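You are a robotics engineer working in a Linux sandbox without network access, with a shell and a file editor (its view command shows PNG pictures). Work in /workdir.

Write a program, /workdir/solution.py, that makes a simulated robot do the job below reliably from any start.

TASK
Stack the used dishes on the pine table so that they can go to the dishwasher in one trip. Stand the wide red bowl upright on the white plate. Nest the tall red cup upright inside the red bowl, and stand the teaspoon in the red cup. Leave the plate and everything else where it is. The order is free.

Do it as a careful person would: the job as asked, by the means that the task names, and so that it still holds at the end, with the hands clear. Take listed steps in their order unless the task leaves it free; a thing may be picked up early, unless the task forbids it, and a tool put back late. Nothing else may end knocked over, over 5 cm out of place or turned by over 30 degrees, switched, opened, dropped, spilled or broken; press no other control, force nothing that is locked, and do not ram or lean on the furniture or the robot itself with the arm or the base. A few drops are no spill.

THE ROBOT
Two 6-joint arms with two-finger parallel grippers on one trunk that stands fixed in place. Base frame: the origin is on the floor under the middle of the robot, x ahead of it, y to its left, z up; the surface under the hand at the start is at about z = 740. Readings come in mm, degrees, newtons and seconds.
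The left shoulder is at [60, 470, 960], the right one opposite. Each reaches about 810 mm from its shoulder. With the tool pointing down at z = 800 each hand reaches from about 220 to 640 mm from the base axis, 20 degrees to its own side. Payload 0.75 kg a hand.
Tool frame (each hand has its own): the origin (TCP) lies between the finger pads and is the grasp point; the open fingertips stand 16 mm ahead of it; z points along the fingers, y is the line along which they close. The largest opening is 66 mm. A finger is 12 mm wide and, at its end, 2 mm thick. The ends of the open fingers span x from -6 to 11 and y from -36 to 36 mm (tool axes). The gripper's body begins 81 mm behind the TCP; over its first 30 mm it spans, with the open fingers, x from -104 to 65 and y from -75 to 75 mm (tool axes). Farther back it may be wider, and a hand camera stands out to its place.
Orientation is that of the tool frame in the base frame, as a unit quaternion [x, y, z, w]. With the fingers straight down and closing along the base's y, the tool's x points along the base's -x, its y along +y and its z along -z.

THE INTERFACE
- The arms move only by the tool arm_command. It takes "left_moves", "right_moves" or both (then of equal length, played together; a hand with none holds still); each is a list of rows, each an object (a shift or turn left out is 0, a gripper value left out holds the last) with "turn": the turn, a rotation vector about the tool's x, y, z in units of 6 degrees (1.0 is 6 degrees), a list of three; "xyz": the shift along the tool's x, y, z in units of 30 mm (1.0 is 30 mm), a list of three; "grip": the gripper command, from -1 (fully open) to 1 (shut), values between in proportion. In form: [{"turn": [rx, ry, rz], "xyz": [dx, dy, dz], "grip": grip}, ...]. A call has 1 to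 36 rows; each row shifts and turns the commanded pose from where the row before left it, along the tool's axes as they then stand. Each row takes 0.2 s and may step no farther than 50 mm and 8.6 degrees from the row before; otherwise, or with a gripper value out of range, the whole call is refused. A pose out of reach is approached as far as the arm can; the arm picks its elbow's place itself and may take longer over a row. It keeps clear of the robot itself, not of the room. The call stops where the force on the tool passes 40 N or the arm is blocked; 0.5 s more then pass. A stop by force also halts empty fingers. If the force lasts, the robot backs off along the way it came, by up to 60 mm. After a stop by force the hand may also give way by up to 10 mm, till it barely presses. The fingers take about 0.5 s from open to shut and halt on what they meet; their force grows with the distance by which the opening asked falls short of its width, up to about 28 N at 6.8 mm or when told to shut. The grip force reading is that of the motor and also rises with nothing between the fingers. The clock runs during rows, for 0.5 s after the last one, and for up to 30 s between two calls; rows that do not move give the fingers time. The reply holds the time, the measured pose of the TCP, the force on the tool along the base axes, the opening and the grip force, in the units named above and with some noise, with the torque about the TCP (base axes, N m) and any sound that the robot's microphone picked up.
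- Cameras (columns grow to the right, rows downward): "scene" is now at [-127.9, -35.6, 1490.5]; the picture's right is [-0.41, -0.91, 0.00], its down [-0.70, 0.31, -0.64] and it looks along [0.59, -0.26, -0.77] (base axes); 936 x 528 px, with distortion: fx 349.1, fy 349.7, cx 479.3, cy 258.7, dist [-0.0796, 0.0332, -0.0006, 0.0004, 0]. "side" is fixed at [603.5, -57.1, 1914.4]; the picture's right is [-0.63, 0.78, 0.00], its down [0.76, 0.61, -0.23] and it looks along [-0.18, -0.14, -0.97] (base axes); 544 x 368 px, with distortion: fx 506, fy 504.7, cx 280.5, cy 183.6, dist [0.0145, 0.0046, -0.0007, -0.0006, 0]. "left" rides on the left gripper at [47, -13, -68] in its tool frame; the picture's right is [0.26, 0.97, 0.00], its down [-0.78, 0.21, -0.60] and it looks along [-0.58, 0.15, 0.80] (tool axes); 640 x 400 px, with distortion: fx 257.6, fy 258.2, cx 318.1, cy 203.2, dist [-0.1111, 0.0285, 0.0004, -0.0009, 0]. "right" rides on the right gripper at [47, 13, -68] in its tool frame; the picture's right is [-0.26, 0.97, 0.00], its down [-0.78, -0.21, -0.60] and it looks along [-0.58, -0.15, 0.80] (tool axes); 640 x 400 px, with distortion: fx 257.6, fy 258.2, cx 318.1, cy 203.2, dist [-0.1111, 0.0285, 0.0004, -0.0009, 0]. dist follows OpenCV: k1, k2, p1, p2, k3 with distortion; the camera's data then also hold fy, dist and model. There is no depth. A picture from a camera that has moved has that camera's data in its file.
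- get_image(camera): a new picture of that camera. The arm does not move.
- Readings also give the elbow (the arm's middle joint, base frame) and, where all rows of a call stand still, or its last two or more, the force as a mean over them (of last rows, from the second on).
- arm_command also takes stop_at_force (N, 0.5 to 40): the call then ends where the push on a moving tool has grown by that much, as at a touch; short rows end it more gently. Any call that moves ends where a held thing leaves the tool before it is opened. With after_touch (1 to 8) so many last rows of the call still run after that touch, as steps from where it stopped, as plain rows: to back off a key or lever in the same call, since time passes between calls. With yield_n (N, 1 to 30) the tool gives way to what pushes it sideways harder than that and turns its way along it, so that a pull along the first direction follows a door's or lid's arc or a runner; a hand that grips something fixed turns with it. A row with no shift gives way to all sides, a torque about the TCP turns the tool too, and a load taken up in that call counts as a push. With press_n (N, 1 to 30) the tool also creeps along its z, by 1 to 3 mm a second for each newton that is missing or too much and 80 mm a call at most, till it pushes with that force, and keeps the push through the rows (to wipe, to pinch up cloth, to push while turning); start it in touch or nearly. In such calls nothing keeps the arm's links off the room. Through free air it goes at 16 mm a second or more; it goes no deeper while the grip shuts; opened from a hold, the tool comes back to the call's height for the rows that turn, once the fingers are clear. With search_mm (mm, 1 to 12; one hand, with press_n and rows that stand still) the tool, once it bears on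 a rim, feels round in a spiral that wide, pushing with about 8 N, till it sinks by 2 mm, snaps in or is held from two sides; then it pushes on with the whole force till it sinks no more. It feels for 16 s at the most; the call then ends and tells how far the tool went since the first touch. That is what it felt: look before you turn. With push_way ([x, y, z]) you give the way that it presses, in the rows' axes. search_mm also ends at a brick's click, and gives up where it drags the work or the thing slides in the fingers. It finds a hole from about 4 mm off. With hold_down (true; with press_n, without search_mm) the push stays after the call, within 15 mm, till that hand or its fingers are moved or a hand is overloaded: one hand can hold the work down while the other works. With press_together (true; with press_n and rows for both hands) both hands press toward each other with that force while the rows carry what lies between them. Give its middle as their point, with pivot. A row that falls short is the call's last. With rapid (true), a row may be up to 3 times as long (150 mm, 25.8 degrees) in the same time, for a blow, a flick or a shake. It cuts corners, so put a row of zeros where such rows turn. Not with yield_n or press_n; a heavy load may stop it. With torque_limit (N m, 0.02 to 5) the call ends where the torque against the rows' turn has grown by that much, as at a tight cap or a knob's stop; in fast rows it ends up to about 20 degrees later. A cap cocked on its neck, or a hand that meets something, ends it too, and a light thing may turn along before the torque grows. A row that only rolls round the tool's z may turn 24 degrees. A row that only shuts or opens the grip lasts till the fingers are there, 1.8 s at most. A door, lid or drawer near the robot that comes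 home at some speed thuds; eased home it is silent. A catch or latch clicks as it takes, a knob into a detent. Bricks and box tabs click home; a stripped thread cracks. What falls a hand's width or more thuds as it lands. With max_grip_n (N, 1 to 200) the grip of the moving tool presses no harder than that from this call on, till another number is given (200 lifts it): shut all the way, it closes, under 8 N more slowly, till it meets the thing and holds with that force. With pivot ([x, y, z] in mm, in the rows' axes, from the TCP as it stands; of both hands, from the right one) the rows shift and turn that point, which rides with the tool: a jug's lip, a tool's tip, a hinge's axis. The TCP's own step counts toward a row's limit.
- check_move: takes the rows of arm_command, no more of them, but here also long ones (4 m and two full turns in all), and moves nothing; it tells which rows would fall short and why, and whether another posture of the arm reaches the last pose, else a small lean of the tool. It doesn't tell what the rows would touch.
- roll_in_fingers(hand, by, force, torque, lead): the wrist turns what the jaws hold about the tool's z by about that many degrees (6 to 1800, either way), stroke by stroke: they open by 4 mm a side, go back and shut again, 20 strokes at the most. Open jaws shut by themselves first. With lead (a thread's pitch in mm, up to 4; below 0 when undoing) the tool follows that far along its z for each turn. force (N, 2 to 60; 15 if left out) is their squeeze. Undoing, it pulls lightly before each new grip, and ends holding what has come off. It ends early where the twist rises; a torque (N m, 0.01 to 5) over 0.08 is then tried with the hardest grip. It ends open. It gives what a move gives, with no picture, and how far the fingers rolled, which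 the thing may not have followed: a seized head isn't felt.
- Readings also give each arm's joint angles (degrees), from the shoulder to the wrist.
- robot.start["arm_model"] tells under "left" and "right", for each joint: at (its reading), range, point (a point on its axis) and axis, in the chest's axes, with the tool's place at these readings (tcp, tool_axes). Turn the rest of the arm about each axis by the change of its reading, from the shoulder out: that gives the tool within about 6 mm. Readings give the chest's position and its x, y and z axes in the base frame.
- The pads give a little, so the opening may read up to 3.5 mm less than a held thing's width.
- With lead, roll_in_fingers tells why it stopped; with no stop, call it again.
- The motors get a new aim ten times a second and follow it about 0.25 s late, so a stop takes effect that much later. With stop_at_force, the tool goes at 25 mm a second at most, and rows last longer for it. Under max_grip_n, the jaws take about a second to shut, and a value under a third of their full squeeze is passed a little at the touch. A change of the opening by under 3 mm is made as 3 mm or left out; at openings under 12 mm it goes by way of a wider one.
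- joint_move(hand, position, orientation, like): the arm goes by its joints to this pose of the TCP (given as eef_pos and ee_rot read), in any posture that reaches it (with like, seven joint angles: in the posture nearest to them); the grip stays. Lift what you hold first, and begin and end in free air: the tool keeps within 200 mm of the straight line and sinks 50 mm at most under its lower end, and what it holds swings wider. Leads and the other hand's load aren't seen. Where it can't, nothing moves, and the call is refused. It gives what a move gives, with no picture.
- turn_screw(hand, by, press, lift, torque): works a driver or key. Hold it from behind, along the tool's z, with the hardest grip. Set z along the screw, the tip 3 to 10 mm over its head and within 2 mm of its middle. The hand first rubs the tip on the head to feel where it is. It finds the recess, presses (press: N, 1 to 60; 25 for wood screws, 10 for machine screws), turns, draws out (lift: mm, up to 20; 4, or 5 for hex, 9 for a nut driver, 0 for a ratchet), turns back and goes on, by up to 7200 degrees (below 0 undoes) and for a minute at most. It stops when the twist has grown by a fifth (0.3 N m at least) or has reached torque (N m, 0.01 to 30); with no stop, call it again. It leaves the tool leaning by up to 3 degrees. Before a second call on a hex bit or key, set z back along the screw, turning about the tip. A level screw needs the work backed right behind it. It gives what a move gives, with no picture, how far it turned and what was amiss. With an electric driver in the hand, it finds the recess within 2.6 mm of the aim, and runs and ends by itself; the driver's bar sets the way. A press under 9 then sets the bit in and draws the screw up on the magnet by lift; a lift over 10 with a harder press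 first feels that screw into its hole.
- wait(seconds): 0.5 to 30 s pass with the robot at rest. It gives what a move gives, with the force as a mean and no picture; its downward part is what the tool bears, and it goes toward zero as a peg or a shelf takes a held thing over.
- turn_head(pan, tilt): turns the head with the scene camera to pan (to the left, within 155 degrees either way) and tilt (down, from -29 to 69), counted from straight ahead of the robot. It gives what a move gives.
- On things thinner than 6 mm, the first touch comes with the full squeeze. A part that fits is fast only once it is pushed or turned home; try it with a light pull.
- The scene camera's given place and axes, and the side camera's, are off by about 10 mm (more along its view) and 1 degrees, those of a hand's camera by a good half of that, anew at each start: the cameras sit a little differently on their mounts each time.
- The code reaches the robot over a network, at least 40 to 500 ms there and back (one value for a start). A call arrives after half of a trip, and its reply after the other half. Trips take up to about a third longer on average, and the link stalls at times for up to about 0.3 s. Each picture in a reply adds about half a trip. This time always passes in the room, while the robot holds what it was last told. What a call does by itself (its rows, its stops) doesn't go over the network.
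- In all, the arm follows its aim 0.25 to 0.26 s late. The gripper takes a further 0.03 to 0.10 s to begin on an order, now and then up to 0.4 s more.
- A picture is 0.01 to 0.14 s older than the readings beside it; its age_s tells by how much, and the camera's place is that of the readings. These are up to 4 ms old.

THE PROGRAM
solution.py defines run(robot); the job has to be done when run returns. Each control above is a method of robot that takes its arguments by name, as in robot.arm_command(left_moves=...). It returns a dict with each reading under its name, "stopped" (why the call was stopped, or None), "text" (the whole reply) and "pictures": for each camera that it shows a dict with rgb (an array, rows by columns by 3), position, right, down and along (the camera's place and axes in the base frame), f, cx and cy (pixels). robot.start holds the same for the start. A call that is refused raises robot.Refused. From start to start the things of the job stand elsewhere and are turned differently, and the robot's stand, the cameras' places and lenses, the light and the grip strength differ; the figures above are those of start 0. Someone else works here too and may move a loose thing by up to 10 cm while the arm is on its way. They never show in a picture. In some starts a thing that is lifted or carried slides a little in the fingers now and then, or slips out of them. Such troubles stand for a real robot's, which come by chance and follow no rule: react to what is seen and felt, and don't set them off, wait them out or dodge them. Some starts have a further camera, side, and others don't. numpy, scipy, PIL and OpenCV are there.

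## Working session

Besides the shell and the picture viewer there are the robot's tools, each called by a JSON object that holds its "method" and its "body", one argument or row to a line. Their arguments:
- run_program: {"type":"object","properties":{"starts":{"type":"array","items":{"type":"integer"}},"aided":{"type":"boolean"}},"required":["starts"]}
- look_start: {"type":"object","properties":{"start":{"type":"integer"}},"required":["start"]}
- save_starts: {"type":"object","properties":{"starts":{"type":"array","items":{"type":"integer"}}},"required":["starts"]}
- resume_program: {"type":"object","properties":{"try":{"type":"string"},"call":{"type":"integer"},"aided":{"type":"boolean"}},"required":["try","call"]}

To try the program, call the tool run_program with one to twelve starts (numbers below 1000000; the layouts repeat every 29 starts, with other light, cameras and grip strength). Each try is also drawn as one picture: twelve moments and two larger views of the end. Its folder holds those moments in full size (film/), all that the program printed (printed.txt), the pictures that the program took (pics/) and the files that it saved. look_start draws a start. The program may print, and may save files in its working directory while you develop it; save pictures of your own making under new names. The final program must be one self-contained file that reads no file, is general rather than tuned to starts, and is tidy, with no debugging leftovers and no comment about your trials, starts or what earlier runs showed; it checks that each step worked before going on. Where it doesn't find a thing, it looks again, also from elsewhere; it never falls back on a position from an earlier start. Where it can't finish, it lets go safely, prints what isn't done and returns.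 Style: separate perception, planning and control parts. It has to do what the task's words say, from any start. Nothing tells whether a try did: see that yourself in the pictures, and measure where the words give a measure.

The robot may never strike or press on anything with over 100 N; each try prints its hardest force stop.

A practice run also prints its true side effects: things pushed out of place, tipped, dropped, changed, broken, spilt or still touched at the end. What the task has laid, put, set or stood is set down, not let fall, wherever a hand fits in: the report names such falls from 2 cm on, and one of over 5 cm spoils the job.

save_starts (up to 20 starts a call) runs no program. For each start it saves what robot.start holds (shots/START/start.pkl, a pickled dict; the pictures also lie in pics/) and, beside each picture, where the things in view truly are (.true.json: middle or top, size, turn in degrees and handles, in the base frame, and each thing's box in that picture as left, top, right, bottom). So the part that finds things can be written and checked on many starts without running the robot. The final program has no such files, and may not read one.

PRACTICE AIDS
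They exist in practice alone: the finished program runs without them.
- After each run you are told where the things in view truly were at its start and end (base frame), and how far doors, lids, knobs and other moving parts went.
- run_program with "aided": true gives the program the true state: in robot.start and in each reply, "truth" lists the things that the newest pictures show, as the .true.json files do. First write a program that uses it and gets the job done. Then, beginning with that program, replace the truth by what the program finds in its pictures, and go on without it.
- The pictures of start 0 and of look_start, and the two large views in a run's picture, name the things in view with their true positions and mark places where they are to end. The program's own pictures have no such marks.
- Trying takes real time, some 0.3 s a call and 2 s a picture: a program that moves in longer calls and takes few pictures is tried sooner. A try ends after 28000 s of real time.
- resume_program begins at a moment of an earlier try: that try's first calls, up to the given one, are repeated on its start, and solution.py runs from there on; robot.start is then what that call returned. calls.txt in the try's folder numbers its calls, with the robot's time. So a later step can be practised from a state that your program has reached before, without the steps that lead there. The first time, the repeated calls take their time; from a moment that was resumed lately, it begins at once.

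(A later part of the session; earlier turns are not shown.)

```bash
cd /workdir; ls; cat src/p1_geometry.py
```

```text
calib.py
calib2.py
calib3.py
calib_poses.pkl
lst.py
mont.py
pics
runs
shots
solution.py
src
start0
t1.py
t2.py
t3.py
t4.py
v
"""Stack the dishes: the bowl on the plate, the cup in the bowl, the teaspoon in the cup.

Parts: geometry and models, perception, planning, control, and the job itself.
Units are mm and degrees; poses are 4 x 4 matrices in the base frame.
"""
from dataclasses import dataclass, field, replace
from itertools import product

import cv2
import numpy as np
from scipy.spatial.transform import Rotation

# ======================================================================================
# Geometry and models
# ======================================================================================

X, Y, Z = np.eye(3)
SIDES = ("left", "right")
TABLE_Z = 740.0
PLATFORM_TOP, PLATFORM_FRONT = 833.0, 192.0  # the slab that the arms stand on


class Trouble(Exception):
    """A step did not work; the job looks again and tries anew."""


def unit(v):
    return v / np.maximum(np.linalg.norm(v, axis=-1, keepdims=True), 1e-9)


def grid(*axes):
    """All combinations of the values on the axes, one to a row."""
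    return np.stack(np.meshgrid(*axes, indexing="ij"), -1).reshape(-1, len(axes)).astype(float)


def span(half, step):
    return np.arange(-half, half + step / 2, step)


def shift(offset):
    offset = np.asarray(offset, float)
    pose = np.tile(np.eye(4), offset.shape[:-1] + (1, 1))
    pose[..., :3, 3] = offset
    return pose


def spin(rotvec):
    """The pose that turns by a rotation vector."""
    rotvec = np.asarray(rotvec, float)
    pose = shift(np.zeros(rotvec.shape))
    matrices = Rotation.from_rotvec(np.nan_to_num(rotvec).reshape(-1, 3), degrees=True).as_matrix()
    pose[..., :3, :3] = matrices.reshape(rotvec.shape + (3,))
    return pose


def turn(axis, angle):
    return spin(np.asarray(angle, float)[..., None] * axis)


def rotvec_of(pose):
    return Rotation.from_matrix(pose[..., :3, :3]).as_rotvec(degrees=True)


def inverse(pose):
    back = shift(np.zeros(pose.shape[:-2] + (3,)))
    back[..., :3, :3] = np.swapaxes(pose[..., :3, :3], -1, -2)
    return back @ shift(-pose[..., :3, 3])


def carry(pose, points):
    """Points (n, 3) given in the frames of the poses, in the base frame."""
    return points @ np.swapaxes(pose[..., :3, :3], -1, -2) + pose[..., None, :3, 3]


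def twist_about(point, twist):
    """The motion that turns by twist[:3] about the point and shifts by twist[3:]."""
    return shift(point + twist[3:]) @ spin(twist[:3]) @ shift(-point)


def blend(start, end, parts):
    """Poses on the straight way from one pose to another."""
    parts = np.asarray(parts, float)[:, None]
    poses = start @ spin(parts * rotvec_of(inverse(start) @ end))
    poses[:, :3, 3] = start[:3, 3] + parts * (end[:3, 3] - start[:3, 3])
    return poses


def angle_between(a, b):
    return np.degrees(np.arccos(np.clip(np.sum(unit(a) * unit(b), -1), -1, 1)))


def circle(radius, height, count):
    a = np.arange(count) * 2 * np.pi / count
    return np.c_[radius * np.cos(a), radius * np.sin(a), np.full(count, float(height))]


@dataclass(frozen=True)
class Shape:
    """A dish as a thin shell of revolution about z, with its foot at z = 0."""

    name: str
    colour: str
    heights: tuple
    radii: tuple
    floor_radius: float
    floor_height: float

    @property
    def height(self):
        return self.heights[-1]

    @property
    def rim(self):
        return self.radii[-1]

    def radius(self, z):
        return np.interp(z, self.heights, self.radii)

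    def slope(self, z):
        return (self.radius(z + 1) - self.radius(z - 1)) / 2

    def skin(self, scale=1.0):
        """Points spread over the wall."""
        levels = np.linspace(3, self.height - 1, 6)
        return np.concatenate([circle(self.radius(z) * scale, z, 16) for z in levels])

    def distance(self, points):
        """Distance from points in the dish's frame to its wall or floor."""
        z, r = points[..., 2], np.hypot(points[..., 0], points[..., 1])
        beyond = np.maximum(np.maximum(z - self.height, -z), 0)
        wall = np.hypot(beyond, r - self.radius(z) + WALL / 2) - WALL / 2
        floor = np.hypot(np.maximum(r - self.floor_radius, 0),
                         np.maximum(np.maximum(z - self.floor_height, -z), 0))
        return np.minimum(wall, floor)


WALL = 2.5
PLATE = Shape("plate", "white", (0, 9, 20), (60, 70, 99.7), 62, 9)
BOWL = Shape("bowl", "red", (0, 6, 15, 25, 40, 55, 72, 89),
             (28, 29.7, 31.2, 34.2, 40.3, 46.4, 53.9, 63.1), 26.3, 8)
CUP = Shape("cup", "red", (0, 6, 40, 75, 110, 146), (28.4, 31.5, 32.7, 33.5, 34.3, 35.5), 28.4, 7)
SUPPORT = {BOWL: PLATE, CUP: BOWL}
SEAT = {BOWL: 9.0, CUP: 20.0}  # height of a dish's foot over the foot of its support


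@dataclass
class Dish:
    """A dish, and how sure its pose is: across (mm), in height (mm) and in tilt (degrees)."""

    shape: Shape
    pose: np.ndarray
    doubt: tuple = (30.0, 0.3, 0.1)

    @property
    def foot(self):
        return self.pose[:3, 3]

    @property
    def tilt(self):
        return angle_between(self.pose[:3, 2], Z)

    def local(self, points):
        return (points - self.foot) @ self.pose[:3, :3]


# The hand in the tool frame. A finger's cross-sections are: z, least x, greatest x, thickness.
FULL_OPENING = 66.0
FINGER = np.array([[16, -2, 9, 2], [0, -7, 12, 7], [-20, -15, 18, 15], [-40, -23, 27, 24],
                   [-60, -28, 28, 27]], float)
PAD_X = 3.5
HAND_BALLS = np.array(
    [[0, y, -88, 27] for y in (-58, -30, 0, 30, 58)]
    + [[50, y, -78, 17] for y in (-13, 13)]
    + [[-88, 0, -113, 32], [-50, 0, -115, 25], [0, 0, -125, 38], [0, 0, -165, 40], [0, 0, -200, 42]],
    float)


def finger_points(opening):
    """Points along the edges of both fingers."""
    z = np.r_[16:-24:-5, -24:-61:-9]
    low, high, thick = (np.interp(-z, -FINGER[:, 0], FINGER[:, k]) for k in (1, 2, 3))
    return np.concatenate([np.c_[x, sign * (opening / 2 + y), z]
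                           for x in (low, high) for y in (0 * z, thick) for sign in (-1, 1)])


class Kinematics:
    """A six-joint arm with a roll, pitch, roll wrist. All methods take batches."""

    JOINTS = [0, 1, 3, 4, 5, 6]  # the third of the seven readings is a fixed joint
    LINK_TO_TOOL = turn(Y, 90)

    def __init__(self, model, chest):
        points, axes = np.array(model["point"]), np.array(model["axis"])
        self.shoulder = points[1] + chest
        upper = points[3] - points[1]
        self.upper = np.linalg.norm(upper)
        self.fore = np.linalg.norm(points[5] - points[3])
        self.hand = np.linalg.norm(model["tcp"] - points[5])
        self.sense = np.sign(axes[0][2])
        self.crank = np.degrees(np.arcsin(unit(upper) @ np.cross(axes[1], Z))) - model["at"][1]
        self.low, self.high = np.array(model["range"])[self.JOINTS].T

    def frames(self, q):
        """The frame after each joint, with x along the link, and last the tool's."""
        waist = shift(self.shoulder) @ turn(Z, self.sense * q[..., 0])
        upper = waist @ turn(Y, q[..., 1] + self.crank - 90)
        fore = upper @ shift(self.upper * X) @ turn(Y, q[..., 2] - self.crank)
        rolled = fore @ shift(self.fore * X) @ turn(X, self.sense * q[..., 3])
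        pitched = rolled @ turn(Y, q[..., 4])
        hand = pitched @ turn(X, self.sense * q[..., 5])
        return waist, upper, fore, rolled, pitched, hand, hand @ shift(self.hand * X) @ self.LINK_TO_TOOL

    def forward(self, q):
        return self.frames(q)[-1]

    def twists(self, q, point):
        """For each joint, the turn and the shift of the point that one degree gives (6 x 6)."""
        columns = []
        for frame, axis in zip(self.frames(q), (Z * self.sense, Y, Y, X * self.sense, Y, X * self.sense)):
            axis = frame[:3, :3] @ axis
            columns.append(np.r_[axis, np.radians(np.cross(axis, point - frame[:3, 3]))])
        return np.array(columns).T

    def solve(self, pose):
        """Joint angles for a pose of the tool, elbow up and wrist bent down; NaN out of reach."""
        wrist = pose[..., :3, 3] - self.hand * pose[..., :3, 2] - self.shoulder
        reach = np.linalg.norm(wrist, axis=-1)
        reach = np.where((reach < self.upper + self.fore) & (reach > 100), reach, np.nan)
        waist = np.degrees(np.arctan2(wrist[..., 1], wrist[..., 0]))
        lift = np.arccos((self.upper**2 + reach**2 - self.fore**2) / (2 * self.upper * reach))
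        bend = np.arccos((reach**2 - self.upper**2 - self.fore**2) / (2 * self.upper * self.fore))
        shoulder = 90 - np.degrees(np.arcsin(wrist[..., 2] / reach) + lift) - self.crank
        elbow = np.degrees(bend) + self.crank
        rest = turn(Y, 90 - shoulder - elbow) @ turn(Z, -waist) @ pose @ inverse(self.LINK_TO_TOOL)
        pitch = np.degrees(np.arccos(np.clip(rest[..., 0, 0], -1, 1)))
        roll = np.degrees(np.arctan2(rest[..., 1, 0], -rest[..., 2, 0]))
        twist = np.degrees(np.arctan2(rest[..., 0, 1], rest[..., 0, 2]))
        return np.stack([self.sense * waist, shoulder, elbow, self.sense * roll, pitch, self.sense * twist], -1)
```

```bash
cd /workdir; cat src/p2_perception.py; cat src/t4.py; cat mont.py
```

```text
# ======================================================================================
# Perception
# ======================================================================================

def ramp(value, zero, one):
    return np.clip((value - zero) / (one - zero), 0, 1).astype(np.float32)


class View:
    """A picture, its camera, and for each pixel how much it looks like each material."""

    def __init__(self, camera, picture, joints=None):
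        self.camera, self.joints = camera, joints
        self.image = np.asarray(picture["rgb"], np.float32)
        self.size = np.array(self.image.shape[1::-1])
        axes = np.array([picture["right"], picture["down"], picture["along"]]).T
        self.given = shift(picture["position"]) @ spin(Rotation.from_matrix(axes).as_rotvec(degrees=True))
        self.pose = self.given
        self.focus = np.array([picture["f"], picture.get("fy", picture["f"])], float)
        self.centre = np.array([picture["cx"], picture["cy"]], float)
        self.lens = np.array(picture.get("dist", np.zeros(5)), float)
        self.maps = self._materials()

    def _materials(self):
        r, g, b = cv2.GaussianBlur(self.image, (0, 0), 0.7).transpose(2, 0, 1)
        pine = (r > 50) & (g > 0.5 * r) & (g < 0.78 * r) & (b < 0.5 * r)
        level = 110.0
        if pine.sum() > 2000:  # the table top sets the white balance and the exposure
            g = g * 0.65 / np.median(g[pine] / r[pine])
            b = b * 0.34 / np.median(b[pine] / r[pine])
            level = np.median(r[pine])
        green, blue, light = (g + 3) / (r + 4), b / (r + 4), r / level
        pink = ramp((g - b) / np.maximum(r - b, 1), 0.22, 0.1) * ramp(green, 0.75, 0.6) * ramp(light, 0.7, 1)
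        red = np.maximum(ramp(green, 0.56, 0.36), pink) * ramp(r - g, 6, 14)
        return {
            "red": red,
            "white": ramp(b / level, 0.55, 1.05) * ramp(blue, 0.6, 0.75) * (1 - red),
            "dark": ramp(light, 0.8, 0.6) * ramp(green, 0.5, 0.6) * ramp(blue, 0.45, 0.6),
            "wood": ramp(green, 0.46, 0.54) * ramp(green, 0.9, 0.82) * ramp(blue, 0.7, 0.55) * (1 - red),
        }

    @property
    def eye(self):
        return self.pose[:3, 3]

    def project(self, points):
        return self.pixels((points - self.eye) @ self.pose[:3, :3])

    def pixels(self, points):
        """Pixels of points in the camera's frame; what lies behind it lands far outside."""
        depth = np.maximum(points[..., 2], 1e-3)
        x, y = np.clip(points[..., 0] / depth, -3, 3), np.clip(points[..., 1] / depth, -3, 3)
        k1, k2, p1, p2, k3 = self.lens
        r2 = np.minimum(x * x + y * y, 4)
        gain = 1 + r2 * (k1 + r2 * (k2 + r2 * k3))
        bent = np.stack([x * gain + 2 * p1 * x * y + p2 * (r2 + 2 * x * x),
                         y * gain + p1 * (r2 + 2 * y * y) + 2 * p2 * x * y], -1)
        return bent * self.focus + self.centre

    def onto_plane(self, pixels, height):
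        """Where the rays through the pixels meet a level plane."""
        matrix = np.array([[self.focus[0], 0, self.centre[0]], [0, self.focus[1], self.centre[1]], [0, 0, 1]])
        flat = cv2.undistortPoints(np.asarray(pixels, float).reshape(-1, 1, 2), matrix, self.lens)[:, 0]
        rays = np.c_[flat, np.ones(len(flat))] @ self.pose[:3, :3].T
        return self.eye + rays * ((height - self.eye[2]) / np.minimum(rays[:, 2:], -1e-3))

    def shows(self, pixels, border=3):
        return ((pixels > border) & (pixels < self.size - 1 - border)).all(-1)

    def silhouette(self, dish, grow=0):
        """Mask of the pixels that a dish covers."""
        mask = np.zeros(self.image.shape[:2], np.uint8)
        rings = [self.project(carry(dish.pose, circle(r + grow, z, 32)))
                 for z, r in zip(dish.shape.heights, dish.shape.radii)]
        for pair in zip(rings, rings[1:]):
            cv2.fillConvexPoly(mask, cv2.convexHull(np.round(np.concatenate(pair)).astype(np.int32)), 1)
        return mask


def sample(layer, pixels):
    """Bilinear look-up at pixels of any shape; zero outside the picture."""
    flat = pixels.reshape(-1, 2).astype(np.float32)
    padded = np.zeros((-(-max(len(flat), 1) // 1024) * 1024, 2), np.float32)
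    padded[:len(flat)] = flat
    values = cv2.remap(layer, padded.reshape(-1, 1024, 2), None, cv2.INTER_LINEAR)
    return values.reshape((len(padded),) + layer.shape[2:])[:len(flat)].reshape(pixels.shape[:-1] + layer.shape[2:])


def climb(score, start, steps, rounds=3):
    """Maximise score(rows of parameters) on ever finer grids round the start."""
    best, steps = np.array(start, float), np.array(steps, float)
    offsets = grid(*[span(2, 1)] * len(best))
    offsets = offsets[np.argsort(np.abs(offsets).sum(1), kind="stable")]
    for _ in range(rounds):
        trials = best + offsets * steps
        scores = score(trials)
        best, steps = trials[np.argmax(scores)], steps / 2
    return best, scores.max()


# ---- Dishes: a coarse search by colour, then a fit of their outlines -----------------

def hidden(shape, eye, points, hollow=False):
    """Which points a dish hides from the eye, all in the dish's frame."""
    way = points[:, None] + unit(eye - points)[:, None] * (1.5 + 260 * np.linspace(0, 1, 40) ** 2)[:, None]
    level = (way[..., 2] > 0) & (way[..., 2] < shape.height)
    outside = np.hypot(way[..., 0], way[..., 1]) - shape.radius(way[..., 2])
    within = (level & (outside < -0.7)).any(1)
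    return within & (level & (outside > -WALL)).any(1) if hollow else within


def outline(shape, eye):
    """Points on a dish's outline and inner floor edge, their tangents, and which are of the floor."""
    points = [circle(shape.rim, shape.height, 90)]
    if shape.colour == "white":
        return points[0], np.cross(Z, points[0]), np.zeros(90, bool)
    points.append(circle(shape.radii[0], 0, 44))
    tangents = [np.cross(Z, ring) for ring in points]
    z = np.arange(2.0, shape.height - 1, 4)
    cosine = (shape.radius(z) + shape.slope(z) * (eye[2] - z)) / max(np.hypot(*eye[:2]), 1e-3)
    z, cosine = z[np.abs(cosine) < 0.97], cosine[np.abs(cosine) < 0.97]
    for sign in (-1, 1):
        a = np.arctan2(eye[1], eye[0]) + sign * np.arccos(cosine)
        points.append(np.c_[shape.radius(z) * np.cos(a), shape.radius(z) * np.sin(a), z])
        tangents.append(np.c_[shape.slope(z) * np.cos(a), shape.slope(z) * np.sin(a), np.ones(len(z))])
    points, tangents = np.concatenate(points), np.concatenate(tangents)
    keep = ~hidden(shape, eye, points)
    for behind in (8, 25, 90):  # an edge in front of the same dish has too little contrast
        keep &= ~hidden(shape, eye, points + behind * unit(points - eye))
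    floor = circle(shape.floor_radius, shape.floor_height, 44)
    floor = floor[~hidden(shape, eye, floor, hollow=True)]
    return (np.r_[points[keep], floor], np.r_[tangents[keep], np.cross(Z, floor)],
            np.arange(keep.sum() + len(floor)) >= keep.sum())


@dataclass
class Edges:
    """Outline points of a dish, with the edge pixels and normals that were found for them."""

    points: np.ndarray
    pixels: np.ndarray
    normals: np.ndarray
    expected: int  # how many outline points were in clear view


def find_edges(view, dish, others, reach):
    """Look for a dish's edges up to reach pixels to both sides of where they should be."""
    points, tangents, floor = outline(dish.shape, dish.local(view.eye))
    world = carry(dish.pose, points)
    keep = view.shows(view.project(world)) & ~(floor & (reach > 4 or len(others) > 2))
    for other in others:
        if other.shape is not PLATE:
            keep &= ~hidden(other.shape, other.local(view.eye), other.local(world), hollow=True)
    points, tangents, floor = points[keep], tangents[keep], floor[keep]
    pixels = view.project(world[keep])
    along = unit(view.project(carry(dish.pose, points + 0.1 * unit(tangents))) - pixels)
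    normals = along[:, ::-1] * [1, -1]
    outward = view.project(carry(dish.pose, points * [1.01, 1.01, 1])) - pixels
    normals *= np.sign(np.sum(normals * outward, 1))[:, None]

    offsets = span(reach + 2.5, 0.5)
    line = pixels[:, None] + normals[:, None] * offsets[:, None]
    colours, member, dark = (sample(layer, line) for layer in
                             (view.image, view.maps[dish.shape.colour], view.maps["dark"]))
    shade = np.log(colours[..., 0] + 8)
    step = np.where(floor[:, None], np.tanh((shade[:, 8:-2] - shade[:, 2:-8]) / 0.4), member[:, :-10] - member[:, 10:])
    best = np.argmax(step - 0.2 * np.abs(offsets[5:-5]) / reach, 1)
    rows, window = np.arange(len(points))[:, None], best[:, None] + np.arange(11)
    near = colours[rows, window]
    profile = np.einsum("ijk,ik->ij", near, near[:, -2:].mean(1) - near[:, :2].mean(1))
    weights = np.maximum(np.diff(profile), 0) ** 2
    offset = offsets[best + 5] + weights @ span(2.25, 0.5) / (weights.sum(1) + 1e-9)
    found = pixels + normals * offset[:, None]
    good = (step[rows[:, 0], best] > 0.5) & (floor | (dark[rows, window].max(1) < 0.5)) & view.shows(found)

    covered = dark.max(1) >= 0.5
    for other in others:
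        if other.shape.colour == dish.shape.colour:
            covered |= sample(view.silhouette(other, 2).astype(np.float32), pixels) > 0.5
    return Edges(points[good], found[good], normals[good], int(np.sum(good | ~(covered | floor))))


def evidence(view, shape, others, blur=0.0):
    """Per pixel: 1 where it has the dish's colour, 0 where something may hide it, else -1."""
    layer = 2 * view.maps[shape.colour] - 1
    layer = np.where(layer < 0, layer * (1 - view.maps["dark"]), layer)
    if shape is PLATE:
        layer *= 1 - view.maps["red"]
    for other in others:
        if other.shape.colour == shape.colour:
            layer *= 1 - view.silhouette(other, 2)
    return cv2.GaussianBlur(layer, (0, 0), blur) if blur else layer


def likeness(view, layer, shape, poses):
    """How well a dish in each of the poses agrees with the evidence; 1 is a full match."""
    def mean(values, points, judge=lambda v: v):
        seen = carry(inverse(view.pose) @ poses, points)
        return judge(sample(values, view.pixels(seen))).mean(-1)

    def strict(v):
        return np.where(v < 0, 2.5 * v, v)

    if shape is not PLATE:
        return mean(layer, shape.skin(0.93), strict)
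    face = np.r_[circle(0.93 * shape.rim, shape.height, 32), circle(0.6 * shape.rim, shape.floor_height, 12)]
    halo = circle(1.15 * shape.rim, shape.height, 32)
    return np.minimum(mean(layer, face, strict), 2 * mean(view.maps["wood"], halo)) \
        - 0.5 * mean(view.maps["white"], halo)


class Rig:
    """Estimates where the hands and the cameras truly are, from pictures of the dishes.

    The state holds the scene camera's twist, and for each arm its joint offsets, the shift
    of its base and the twist of its camera on the mount. It is refined with every good look.
    """

    ARM_SPREAD = [1, 0.8, 1, 2.5, 2.5, 4] + [4] * 3 + [0.6] * 3 + [7] * 3
    SPREAD = np.array([1.2] * 3 + [14] * 3 + ARM_SPREAD * 2)
    VIEW_SPREAD = {"scene": [0.05] * 3 + [0.7] * 3, "left": [0.3] * 3 + [1.5] * 3, "right": [0.3] * 3 + [1.5] * 3}

    def __init__(self, kinematics):
        self.kinematics = kinematics
        self.state = np.zeros(len(self.SPREAD))
        self.information = np.diag(1 / self.SPREAD**2)

    @staticmethod
    def _slots(side):
        first = 6 + 15 * SIDES.index(side)
        return slice(first, first + 6), slice(first + 6, first + 9), slice(first + 9, first + 15)

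    def hand_pose(self, side, joints):
        offsets, base, _ = self._slots(side)
        return shift(self.state[base]) @ self.kinematics[side].forward(joints + self.state[offsets])

    def joints_for(self, side, pose):
        offsets, base, _ = self._slots(side)
        return self.kinematics[side].solve(shift(-self.state[base]) @ pose) - self.state[offsets]

    def learn_mount(self, side, displacement):
        """Take in a direct measurement of a hand camera's shift, given in the camera's axes."""
        rows = np.zeros((3, len(self.state)))
        rows[:, self._slots(side)[2]] = np.c_[[[0, 1.6, 0], [-1.6, 0, 0], [0, 0, 0]], np.eye(3)]
        self.information = self.information + rows.T @ rows
        self.state = self.state + np.linalg.solve(self.information, rows.T @ (displacement - rows @ self.state))

    def place(self, view, state=None):
        """Set a view's camera pose. Returns how its twist depends on the state."""
        state = self.state if state is None else state
        pose, slopes, mount = view.given, np.zeros((6, len(state))), slice(0, 6)
        if view.camera in SIDES:
            arm = self.kinematics[view.camera]
            offsets, base, mount = self._slots(view.camera)
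            pose = shift(state[base]) @ arm.forward(view.joints + state[offsets]) \
                @ inverse(arm.forward(view.joints)) @ pose
            slopes[:, offsets] = arm.twists(view.joints + state[offsets], pose[:3, 3])
            slopes[3:, base] = np.eye(3)
        view.pose = pose @ shift(state[mount][3:]) @ spin(state[mount][:3])
        slopes[:, mount] = np.kron(np.eye(2), pose[:3, :3])
        return slopes

    def aim(self, view, dishes):
        """The turn of a not yet calibrated camera that brings the dishes onto their colours."""
        self.place(view)
        layers = [evidence(view, dish.shape, [], 2.0) for dish in dishes]

        def score(turns):
            back = shift(view.eye) @ spin(-turns) @ shift(-view.eye)
            return sum(likeness(view, layer, dish.shape, back @ dish.pose) for dish, layer in zip(dishes, layers))

        turns = grid(*[span(12, 2)] * 3)
        return climb(score, turns[np.argmax(score(turns) - 0.01 * np.linalg.norm(turns, axis=1))], [1] * 3, 2)[0]

    def fit(self, views, dishes, learn=False, turns=None, reaches=(9, 5, 3, 2, 2)):
        """Fit cameras and dishes to the outlines in all views at once.

        Returns the dishes and, for each, the count of outline points that match and the
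        count of those that should.
        """
        known = len(self.state)
        first_dish = known + 6 * len(views)
        spread = np.concatenate([self.VIEW_SPREAD[view.camera] for view in views]
                                + [np.array(dish.doubt)[[2, 2, 2, 0, 0, 1]] for dish in dishes])
        prior = np.diag(np.r_[np.zeros(known), 1 / spread**2])
        prior[:known, :known] = self.information
        mean = np.r_[self.state, np.zeros(len(spread))]
        guess = mean.copy()
        for i, view_turn in enumerate(turns or []):
            guess[known + 6 * i:known + 6 * i + 3] = view_turn

        def arrange():
            slopes = []
            for i, view in enumerate(views):
                own = slice(known + 6 * i, known + 6 * i + 6)
                slopes.append(np.zeros((6, len(guess))))
                slopes[i][:, :known], slopes[i][:, own] = self.place(view, guess[:known]), np.eye(6)
                view.pose = twist_about(view.eye, guess[own]) @ view.pose
            return slopes, [replace(dish, pose=twist_about(dish.foot, twist) @ dish.pose)
                            for dish, twist in zip(dishes, guess[first_dish:].reshape(-1, 6))]

        slopes, fitted = arrange()
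        for reach in reaches:
            matches = {(i, j): find_edges(view, dish, fitted[:j] + fitted[j + 1:], reach)
                       for (i, view), (j, dish) in product(enumerate(views), enumerate(fitted))}
            for _ in range(3):
                normal, pull = prior.copy(), prior @ (mean - guess)
                counts = np.zeros((len(dishes), 2))
                for (i, j), edges in matches.items():
                    world = carry(fitted[j].pose, edges.points)
                    pixels = views[i].project(world)
                    error = np.sum((pixels - edges.pixels) * edges.normals, 1)
                    gain = np.stack([np.sum((views[i].project(world + 0.1 * axis) - pixels) * edges.normals, 1)
                                     for axis in (X, Y, Z)], 1) / 0.1
                    rows = -np.c_[np.radians(np.cross(world - views[i].eye, gain)), gain] @ slopes[i]
                    rows[:, first_dish + 6 * j:first_dish + 6 * j + 6] = \
                        np.c_[np.radians(np.cross(world - fitted[j].foot, gain)), gain]
                    noise = np.hypot(0.15 * reach, 0.4 * np.linalg.norm(gain, axis=1))
                    weight = 0.25 / (noise**2 + error**2 / 4)
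                    normal += rows.T @ (rows * weight[:, None])
                    pull -= rows.T @ (error * weight)
                    counts[j] += np.sum(np.abs(error) < 3 * noise), edges.expected
                guess = guess + np.linalg.solve(normal, pull)
                slopes, fitted = arrange()

        surprise = (guess - mean) @ prior @ (guess - mean)
        if learn and counts[:, 0].sum() > 0.75 * counts[:, 1].sum() and surprise < 60:
            self.state = guess[:known]
            self.information = np.linalg.inv(np.linalg.inv(normal)[:known, :known])
        return fitted, counts


import sys,cv2,numpy as np
def mont(files,cols,scale,out,labels=None,crop=None):
    ims=[]
    for k,f in enumerate(files):
        im=cv2.imread(f) if isinstance(f,str) else f
        if crop: im=im[crop[1]:crop[3],crop[0]:crop[2]]
        im=cv2.resize(im,None,fx=scale,fy=scale,interpolation=cv2.INTER_AREA if scale<1 else cv2.INTER_CUBIC)
        if labels: cv2.putText(im,str(labels[k]),(4,16),0,0.55,(0,255,255),2)
        ims.append(im)
    h=max(i.shape[0] for i in ims); w=max(i.shape[1] for i in ims)
    rows=-(-len(ims)//cols)
    M=np.zeros((rows*h,cols*w,3),np.uint8)
    for k,i in enumerate(ims): M[k//cols*h:k//cols*h+i.shape[0],k%cols*w:k%cols*w+i.shape[1]]=i
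    cv2.imwrite(out,M)cat: src/t4.py: No such file or directory
```

```bash
cd /workdir; cat src/base0.py; ls src runs; cat solution.py | tail -80
```

```text
import numpy as np, cv2, pickle
from scipy.spatial.transform import Rotation as Rot
UP=np.array([0,0,1.])
def rot(axis,deg): return Rot.from_rotvec(np.asarray(axis,float)*np.radians(deg)).as_matrix()
def pose(R,p):
    T=np.eye(4); T[:3,:3]=R; T[:3,3]=p; return T
def unit(v): v=np.asarray(v,float); return v/np.linalg.norm(v)
X,Y,Z=np.eye(3)
R0=np.array([[0,0,1.],[0,1,0],[-1,0,0]])
class Kin:
    def __init__(s,m,chest):
        P=np.array(m['point']); A=np.array(m['axis']); at=np.array(m['at'])
        s.sh=P[1]+chest; up=P[3]-P[1]; s.l1=np.linalg.norm(up); s.l2=np.linalg.norm(P[5]-P[3]); s.l3=np.linalg.norm(np.array(m['tcp'])-P[5])
        s.sign=np.sign(A[0][2]); s.off=np.degrees(np.arcsin(up@np.cross(A[1],Z)/s.l1))-at[1]
        s.lo,s.hi=np.array(m['range'])[[0,1,3,4,5,6]].T
    def fk(s,q):
        R=rot(Z,s.sign*q[0]); e=s.sh+R@rot(Y,q[1]+s.off)@Z*s.l1
        R=R@rot(Y,q[1]+q[2]-90); w=e+R@X*s.l2
        R=R@rot(X,s.sign*q[3])@rot(Y,q[4])@rot(X,s.sign*q[5])
        return pose(R@R0,w+R@X*s.l3)
    def ik(s,T,flip=False):
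        w=T[:3,3]-s.l3*T[:3,2]-s.sh; az=np.degrees(np.arctan2(w[1],w[0])); r=np.hypot(w[0],w[1]); d=np.hypot(r,w[2])
        if d>s.l1+s.l2-1: return None
        a=np.degrees(np.arccos((s.l1**2+d*d-s.l2**2)/(2*s.l1*d))); b=np.degrees(np.arccos((s.l1**2+s.l2**2-d*d)/(2*s.l1*s.l2)))
        q2=90-np.degrees(np.arctan2(w[2],r))-a-s.off; q3=180-b+s.off
        M=(rot(Z,az)@rot(Y,q2+q3-90)).T@T[:3,:3]@R0.T
        q5=np.degrees(np.arccos(np.clip(M[0,0],-1,1))); q4=np.degrees(np.arctan2(M[1,0],-M[2,0])); q6=np.degrees(np.arctan2(M[0,1],M[0,2]))
        if flip: q4,q5,q6=(q4+360)%360-180,-q5,(q6+360)%360-180
        return np.array([s.sign*az,q2,q3,s.sign*q4,q5,s.sign*q6])
    def ok(s,q,m=3): return q is not None and np.all(q>s.lo+m) and np.all(q<s.hi-m)
class Arm:
    def __init__(s,robot,name):
        s.robot=robot; s.name=name; s.r=robot.start
        s.kin=Kin(robot.start['arm_model'][name],np.array(robot.start['chest position'])); s.cmd=s.T
    @property
    def T(s): return pose(Rot.from_quat(s.r[s.name+'_ee_rot']).as_matrix(),s.r[s.name+'_eef_pos'])
    @property
    def q(s): return np.array(s.r[s.name+'_joint angles'])[[0,1,3,4,5,6]]
    def play(s,Ts,**kw):
        for i in range(0,len(Ts),36):
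            rows=[]
            for T in Ts[i:i+36]:
                D=np.linalg.inv(s.cmd)@T
                rows.append({'xyz':(D[:3,3]/30).tolist(),'turn':(Rot.from_matrix(D[:3,:3]).as_rotvec(degrees=True)/6).tolist()}); s.cmd=T
            s.r=s.robot.arm_command(**{s.name+'_moves':rows},**kw)
            if s.r['stopped']:
                print('STOPPED',s.r['stopped']); s.cmd=s.T; break
        return s.r
    def line(s,T,step=30,**kw):
        A=s.cmd; rv=Rot.from_matrix(A[:3,:3].T@T[:3,:3]).as_rotvec()
        n=int(max(1,np.ceil(np.linalg.norm(T[:3,3]-A[:3,3])/step),np.ceil(np.degrees(np.linalg.norm(rv))/7)))
        return s.play([pose(A[:3,:3]@Rot.from_rotvec(rv*k/n).as_matrix(),A[:3,3]+(T[:3,3]-A[:3,3])*k/n) for k in range(1,n+1)],**kw)
    def joints(s,T):
        q0=s.kin.ik(s.cmd); q1=s.kin.ik(T)
        if not s.kin.ok(q1): print('unreachable',q1); return None
        for n in range(1,200):
            Ts=[s.kin.fk(q0+(q1-q0)*k/n) for k in range(n+1)]
            if all(np.linalg.norm(a[:3,3]-b[:3,3])<40 and Rot.from_matrix(a[:3,:3].T@b[:3,:3]).magnitude()<np.radians(8) for a,b in zip(Ts,Ts[1:])): break
        return s.play(Ts[1:])
    def grip(s,w,**kw):
        s.r=s.robot.arm_command(**{s.name+'_moves':[{'grip':1-2*w/66}]},**kw); return s.r
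    def show(s,tag=''):
        D=np.linalg.inv(s.cmd)@s.T
        print(tag,'t',s.r['t'],'p',s.T[:3,3],'lag',np.round(s.T[:3,3]-s.cmd[:3,3],1),np.round(Rot.from_matrix(D[:3,:3]).as_rotvec(degrees=True),1),'q',s.q,'F',s.r[s.name+'_contact_force'],'w',s.r[s.name+'_grip_width'],s.r[s.name+'_grip_force'])
def toolR(heading,tilt,roll=0):
    """tool x points to heading+180 when tilt=0; tilt>0 swings z toward the heading"""
    return rot(Z,heading)@rot(Y,-tilt)@np.diag([-1.,1,-1])@rot(Z,roll)
LOG=[]
def snap(robot,arm,cam,tag=''):
    r=robot.get_image(camera=cam); LOG.append(dict(tag=tag,cam=cam,pic=r['pictures'][cam],truth=r.get('truth'),T=arm.T,q=arm.q,arm=arm.name,w=arm.r[arm.name+'_grip_width'])); pickle.dump(LOG,open('log.pkl','wb')); return r['pictures'][cam]
runs:
003_start0
004_start0
005_start0
005_start20
005_start3
006_start0
006_start3
007_start0

src:
base0.py
exp1.py
exp2.py
exp3.py
exp4.py
p1_geometry.py
p2_perception.py
vis0.py
R0=np.array([[0,0,1.],[0,1,0],[-1,0,0]])
class Kin:
    def __init__(s,m,chest):
        P=np.array(m['point']); A=np.array(m['axis']); at=np.array(m['at'])
        s.sh=P[1]+chest; up=P[3]-P[1]; s.l1=np.linalg.norm(up); s.l2=np.linalg.norm(P[5]-P[3]); s.l3=np.linalg.norm(np.array(m['tcp'])-P[5])
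        s.sign=np.sign(A[0][2]); s.off=np.degrees(np.arcsin(up@np.cross(A[1],Z)/s.l1))-at[1]
        s.lo,s.hi=np.array(m['range'])[[0,1,3,4,5,6]].T
    def fk(s,q):
        R=rot(Z,s.sign*q[0]); e=s.sh+R@rot(Y,q[1]+s.off)@Z*s.l1
        R=R@rot(Y,q[1]+q[2]-90); w=e+R@X*s.l2
        R=R@rot(X,s.sign*q[3])@rot(Y,q[4])@rot(X,s.sign*q[5])
        return pose(R@R0,w+R@X*s.l3)
    def ik(s,T,flip=False):
        w=T[:3,3]-s.l3*T[:3,2]-s.sh; az=np.degrees(np.arctan2(w[1],w[0])); r=np.hypot(w[0],w[1]); d=np.hypot(r,w[2])
        if d>s.l1+s.l2-1: return None
        a=np.degrees(np.arccos((s.l1**2+d*d-s.l2**2)/(2*s.l1*d))); b=np.degrees(np.arccos((s.l1**2+s.l2**2-d*d)/(2*s.l1*s.l2)))
        q2=90-np.degrees(np.arctan2(w[2],r))-a-s.off; q3=180-b+s.off
        M=(rot(Z,az)@rot(Y,q2+q3-90)).T@T[:3,:3]@R0.T
        q5=np.degrees(np.arccos(np.clip(M[0,0],-1,1))); q4=np.degrees(np.arctan2(M[1,0],-M[2,0])); q6=np.degrees(np.arctan2(M[0,1],M[0,2]))
        if flip: q4,q5,q6=(q4+360)%360-180,-q5,(q6+360)%360-180
        return np.array([s.sign*az,q2,q3,s.sign*q4,q5,s.sign*q6])
    def ok(s,q,m=3): return q is not None and np.all(q>s.lo+m) and np.all(q<s.hi-m)
class Arm:
    def __init__(s,robot,name):
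        s.robot=robot; s.name=name; s.r=robot.start
        s.kin=Kin(robot.start['arm_model'][name],np.array(robot.start['chest position'])); s.cmd=s.T
    @property
    def T(s): return pose(Rot.from_quat(s.r[s.name+'_ee_rot']).as_matrix(),s.r[s.name+'_eef_pos'])
    @property
    def q(s): return np.array(s.r[s.name+'_joint angles'])[[0,1,3,4,5,6]]
    def play(s,Ts,**kw):
        for i in range(0,len(Ts),36):
            rows=[]
            for T in Ts[i:i+36]:
                D=np.linalg.inv(s.cmd)@T
                rows.append({'xyz':(D[:3,3]/30).tolist(),'turn':(Rot.from_matrix(D[:3,:3]).as_rotvec(degrees=True)/6).tolist()}); s.cmd=T
            s.r=s.robot.arm_command(**{s.name+'_moves':rows},**kw)
            if s.r['stopped']:
                print('STOPPED',s.r['stopped']); s.cmd=s.T; break
        return s.r
    def line(s,T,step=30,**kw):
        A=s.cmd; rv=Rot.from_matrix(A[:3,:3].T@T[:3,:3]).as_rotvec()
        n=int(max(1,np.ceil(np.linalg.norm(T[:3,3]-A[:3,3])/step),np.ceil(np.degrees(np.linalg.norm(rv))/7)))
        return s.play([pose(A[:3,:3]@Rot.from_rotvec(rv*k/n).as_matrix(),A[:3,3]+(T[:3,3]-A[:3,3])*k/n) for k in range(1,n+1)],**kw)
    def joints(s,T):
        q0=s.kin.ik(s.cmd); q1=s.kin.ik(T)
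        if not s.kin.ok(q1): print('unreachable',q1); return None
        for n in range(1,200):
            Ts=[s.kin.fk(q0+(q1-q0)*k/n) for k in range(n+1)]
            if all(np.linalg.norm(a[:3,3]-b[:3,3])<40 and Rot.from_matrix(a[:3,:3].T@b[:3,:3]).magnitude()<np.radians(8) for a,b in zip(Ts,Ts[1:])): break
        return s.play(Ts[1:])
    def grip(s,w,**kw):
        s.r=s.robot.arm_command(**{s.name+'_moves':[{'grip':1-2*w/66}]},**kw); return s.r
    def show(s,tag=''):
        D=np.linalg.inv(s.cmd)@s.T
        print(tag,'t',s.r['t'],'p',s.T[:3,3],'lag',np.round(s.T[:3,3]-s.cmd[:3,3],1),np.round(Rot.from_matrix(D[:3,:3]).as_rotvec(degrees=True),1),'q',s.q,'F',s.r[s.name+'_contact_force'],'w',s.r[s.name+'_grip_width'],s.r[s.name+'_grip_force'])
def toolR(heading,tilt,roll=0):
    """tool x points to heading+180 when tilt=0; tilt>0 swings z toward the heading"""
    return rot(Z,heading)@rot(Y,-tilt)@np.diag([-1.,1,-1])@rot(Z,roll)
LOG=[]
def snap(robot,arm,cam,tag=''):
    r=robot.get_image(camera=cam); LOG.append(dict(tag=tag,cam=cam,pic=r['pictures'][cam],truth=r.get('truth'),T=arm.T,q=arm.q,arm=arm.name,w=arm.r[arm.name+'_grip_width'])); pickle.dump(LOG,open('log.pkl','wb')); return r['pictures'][cam]
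def run(robot):
    import sys; sys.stdout=open('out.txt','w')
    np.set_printoptions(suppress=True,precision=1,linewidth=200)
    R=Arm(robot,'right'); L=Arm(robot,'left')
    # left camera looks along -y, roughly level, at the right hand
    Rm=toolR(-90,62); L.joints(pose(Rm,[400,120,1000])); L.show()
    for roll in (0,90,150,-90):
        R.joints(pose(toolR(45,0,roll-45),[400,-90,1010])); R.show()
        for w in (66,8):
            R.grip(w); snap(robot,L,'left',f'{roll} {w}'); LOG[-1]['other']=(R.T,R.q)
    snap(robot,L,'scene'); snap(robot,L,'side')
    R.grip(66)
    L.joints(pose(toolR(0,0),[400,470,1100]))
    for x in (260,220,200,180,160,140,100):
        R.joints(pose(toolR(45,0,0),[x,-150,1000]))
        r=robot.check_move(right_moves=[{'xyz':[0,0,10/30]}]*25); print(x,r['text'][:300])
    pickle.dump(LOG,open('log.pkl','wb'))
    sys.stdout.flush()
```

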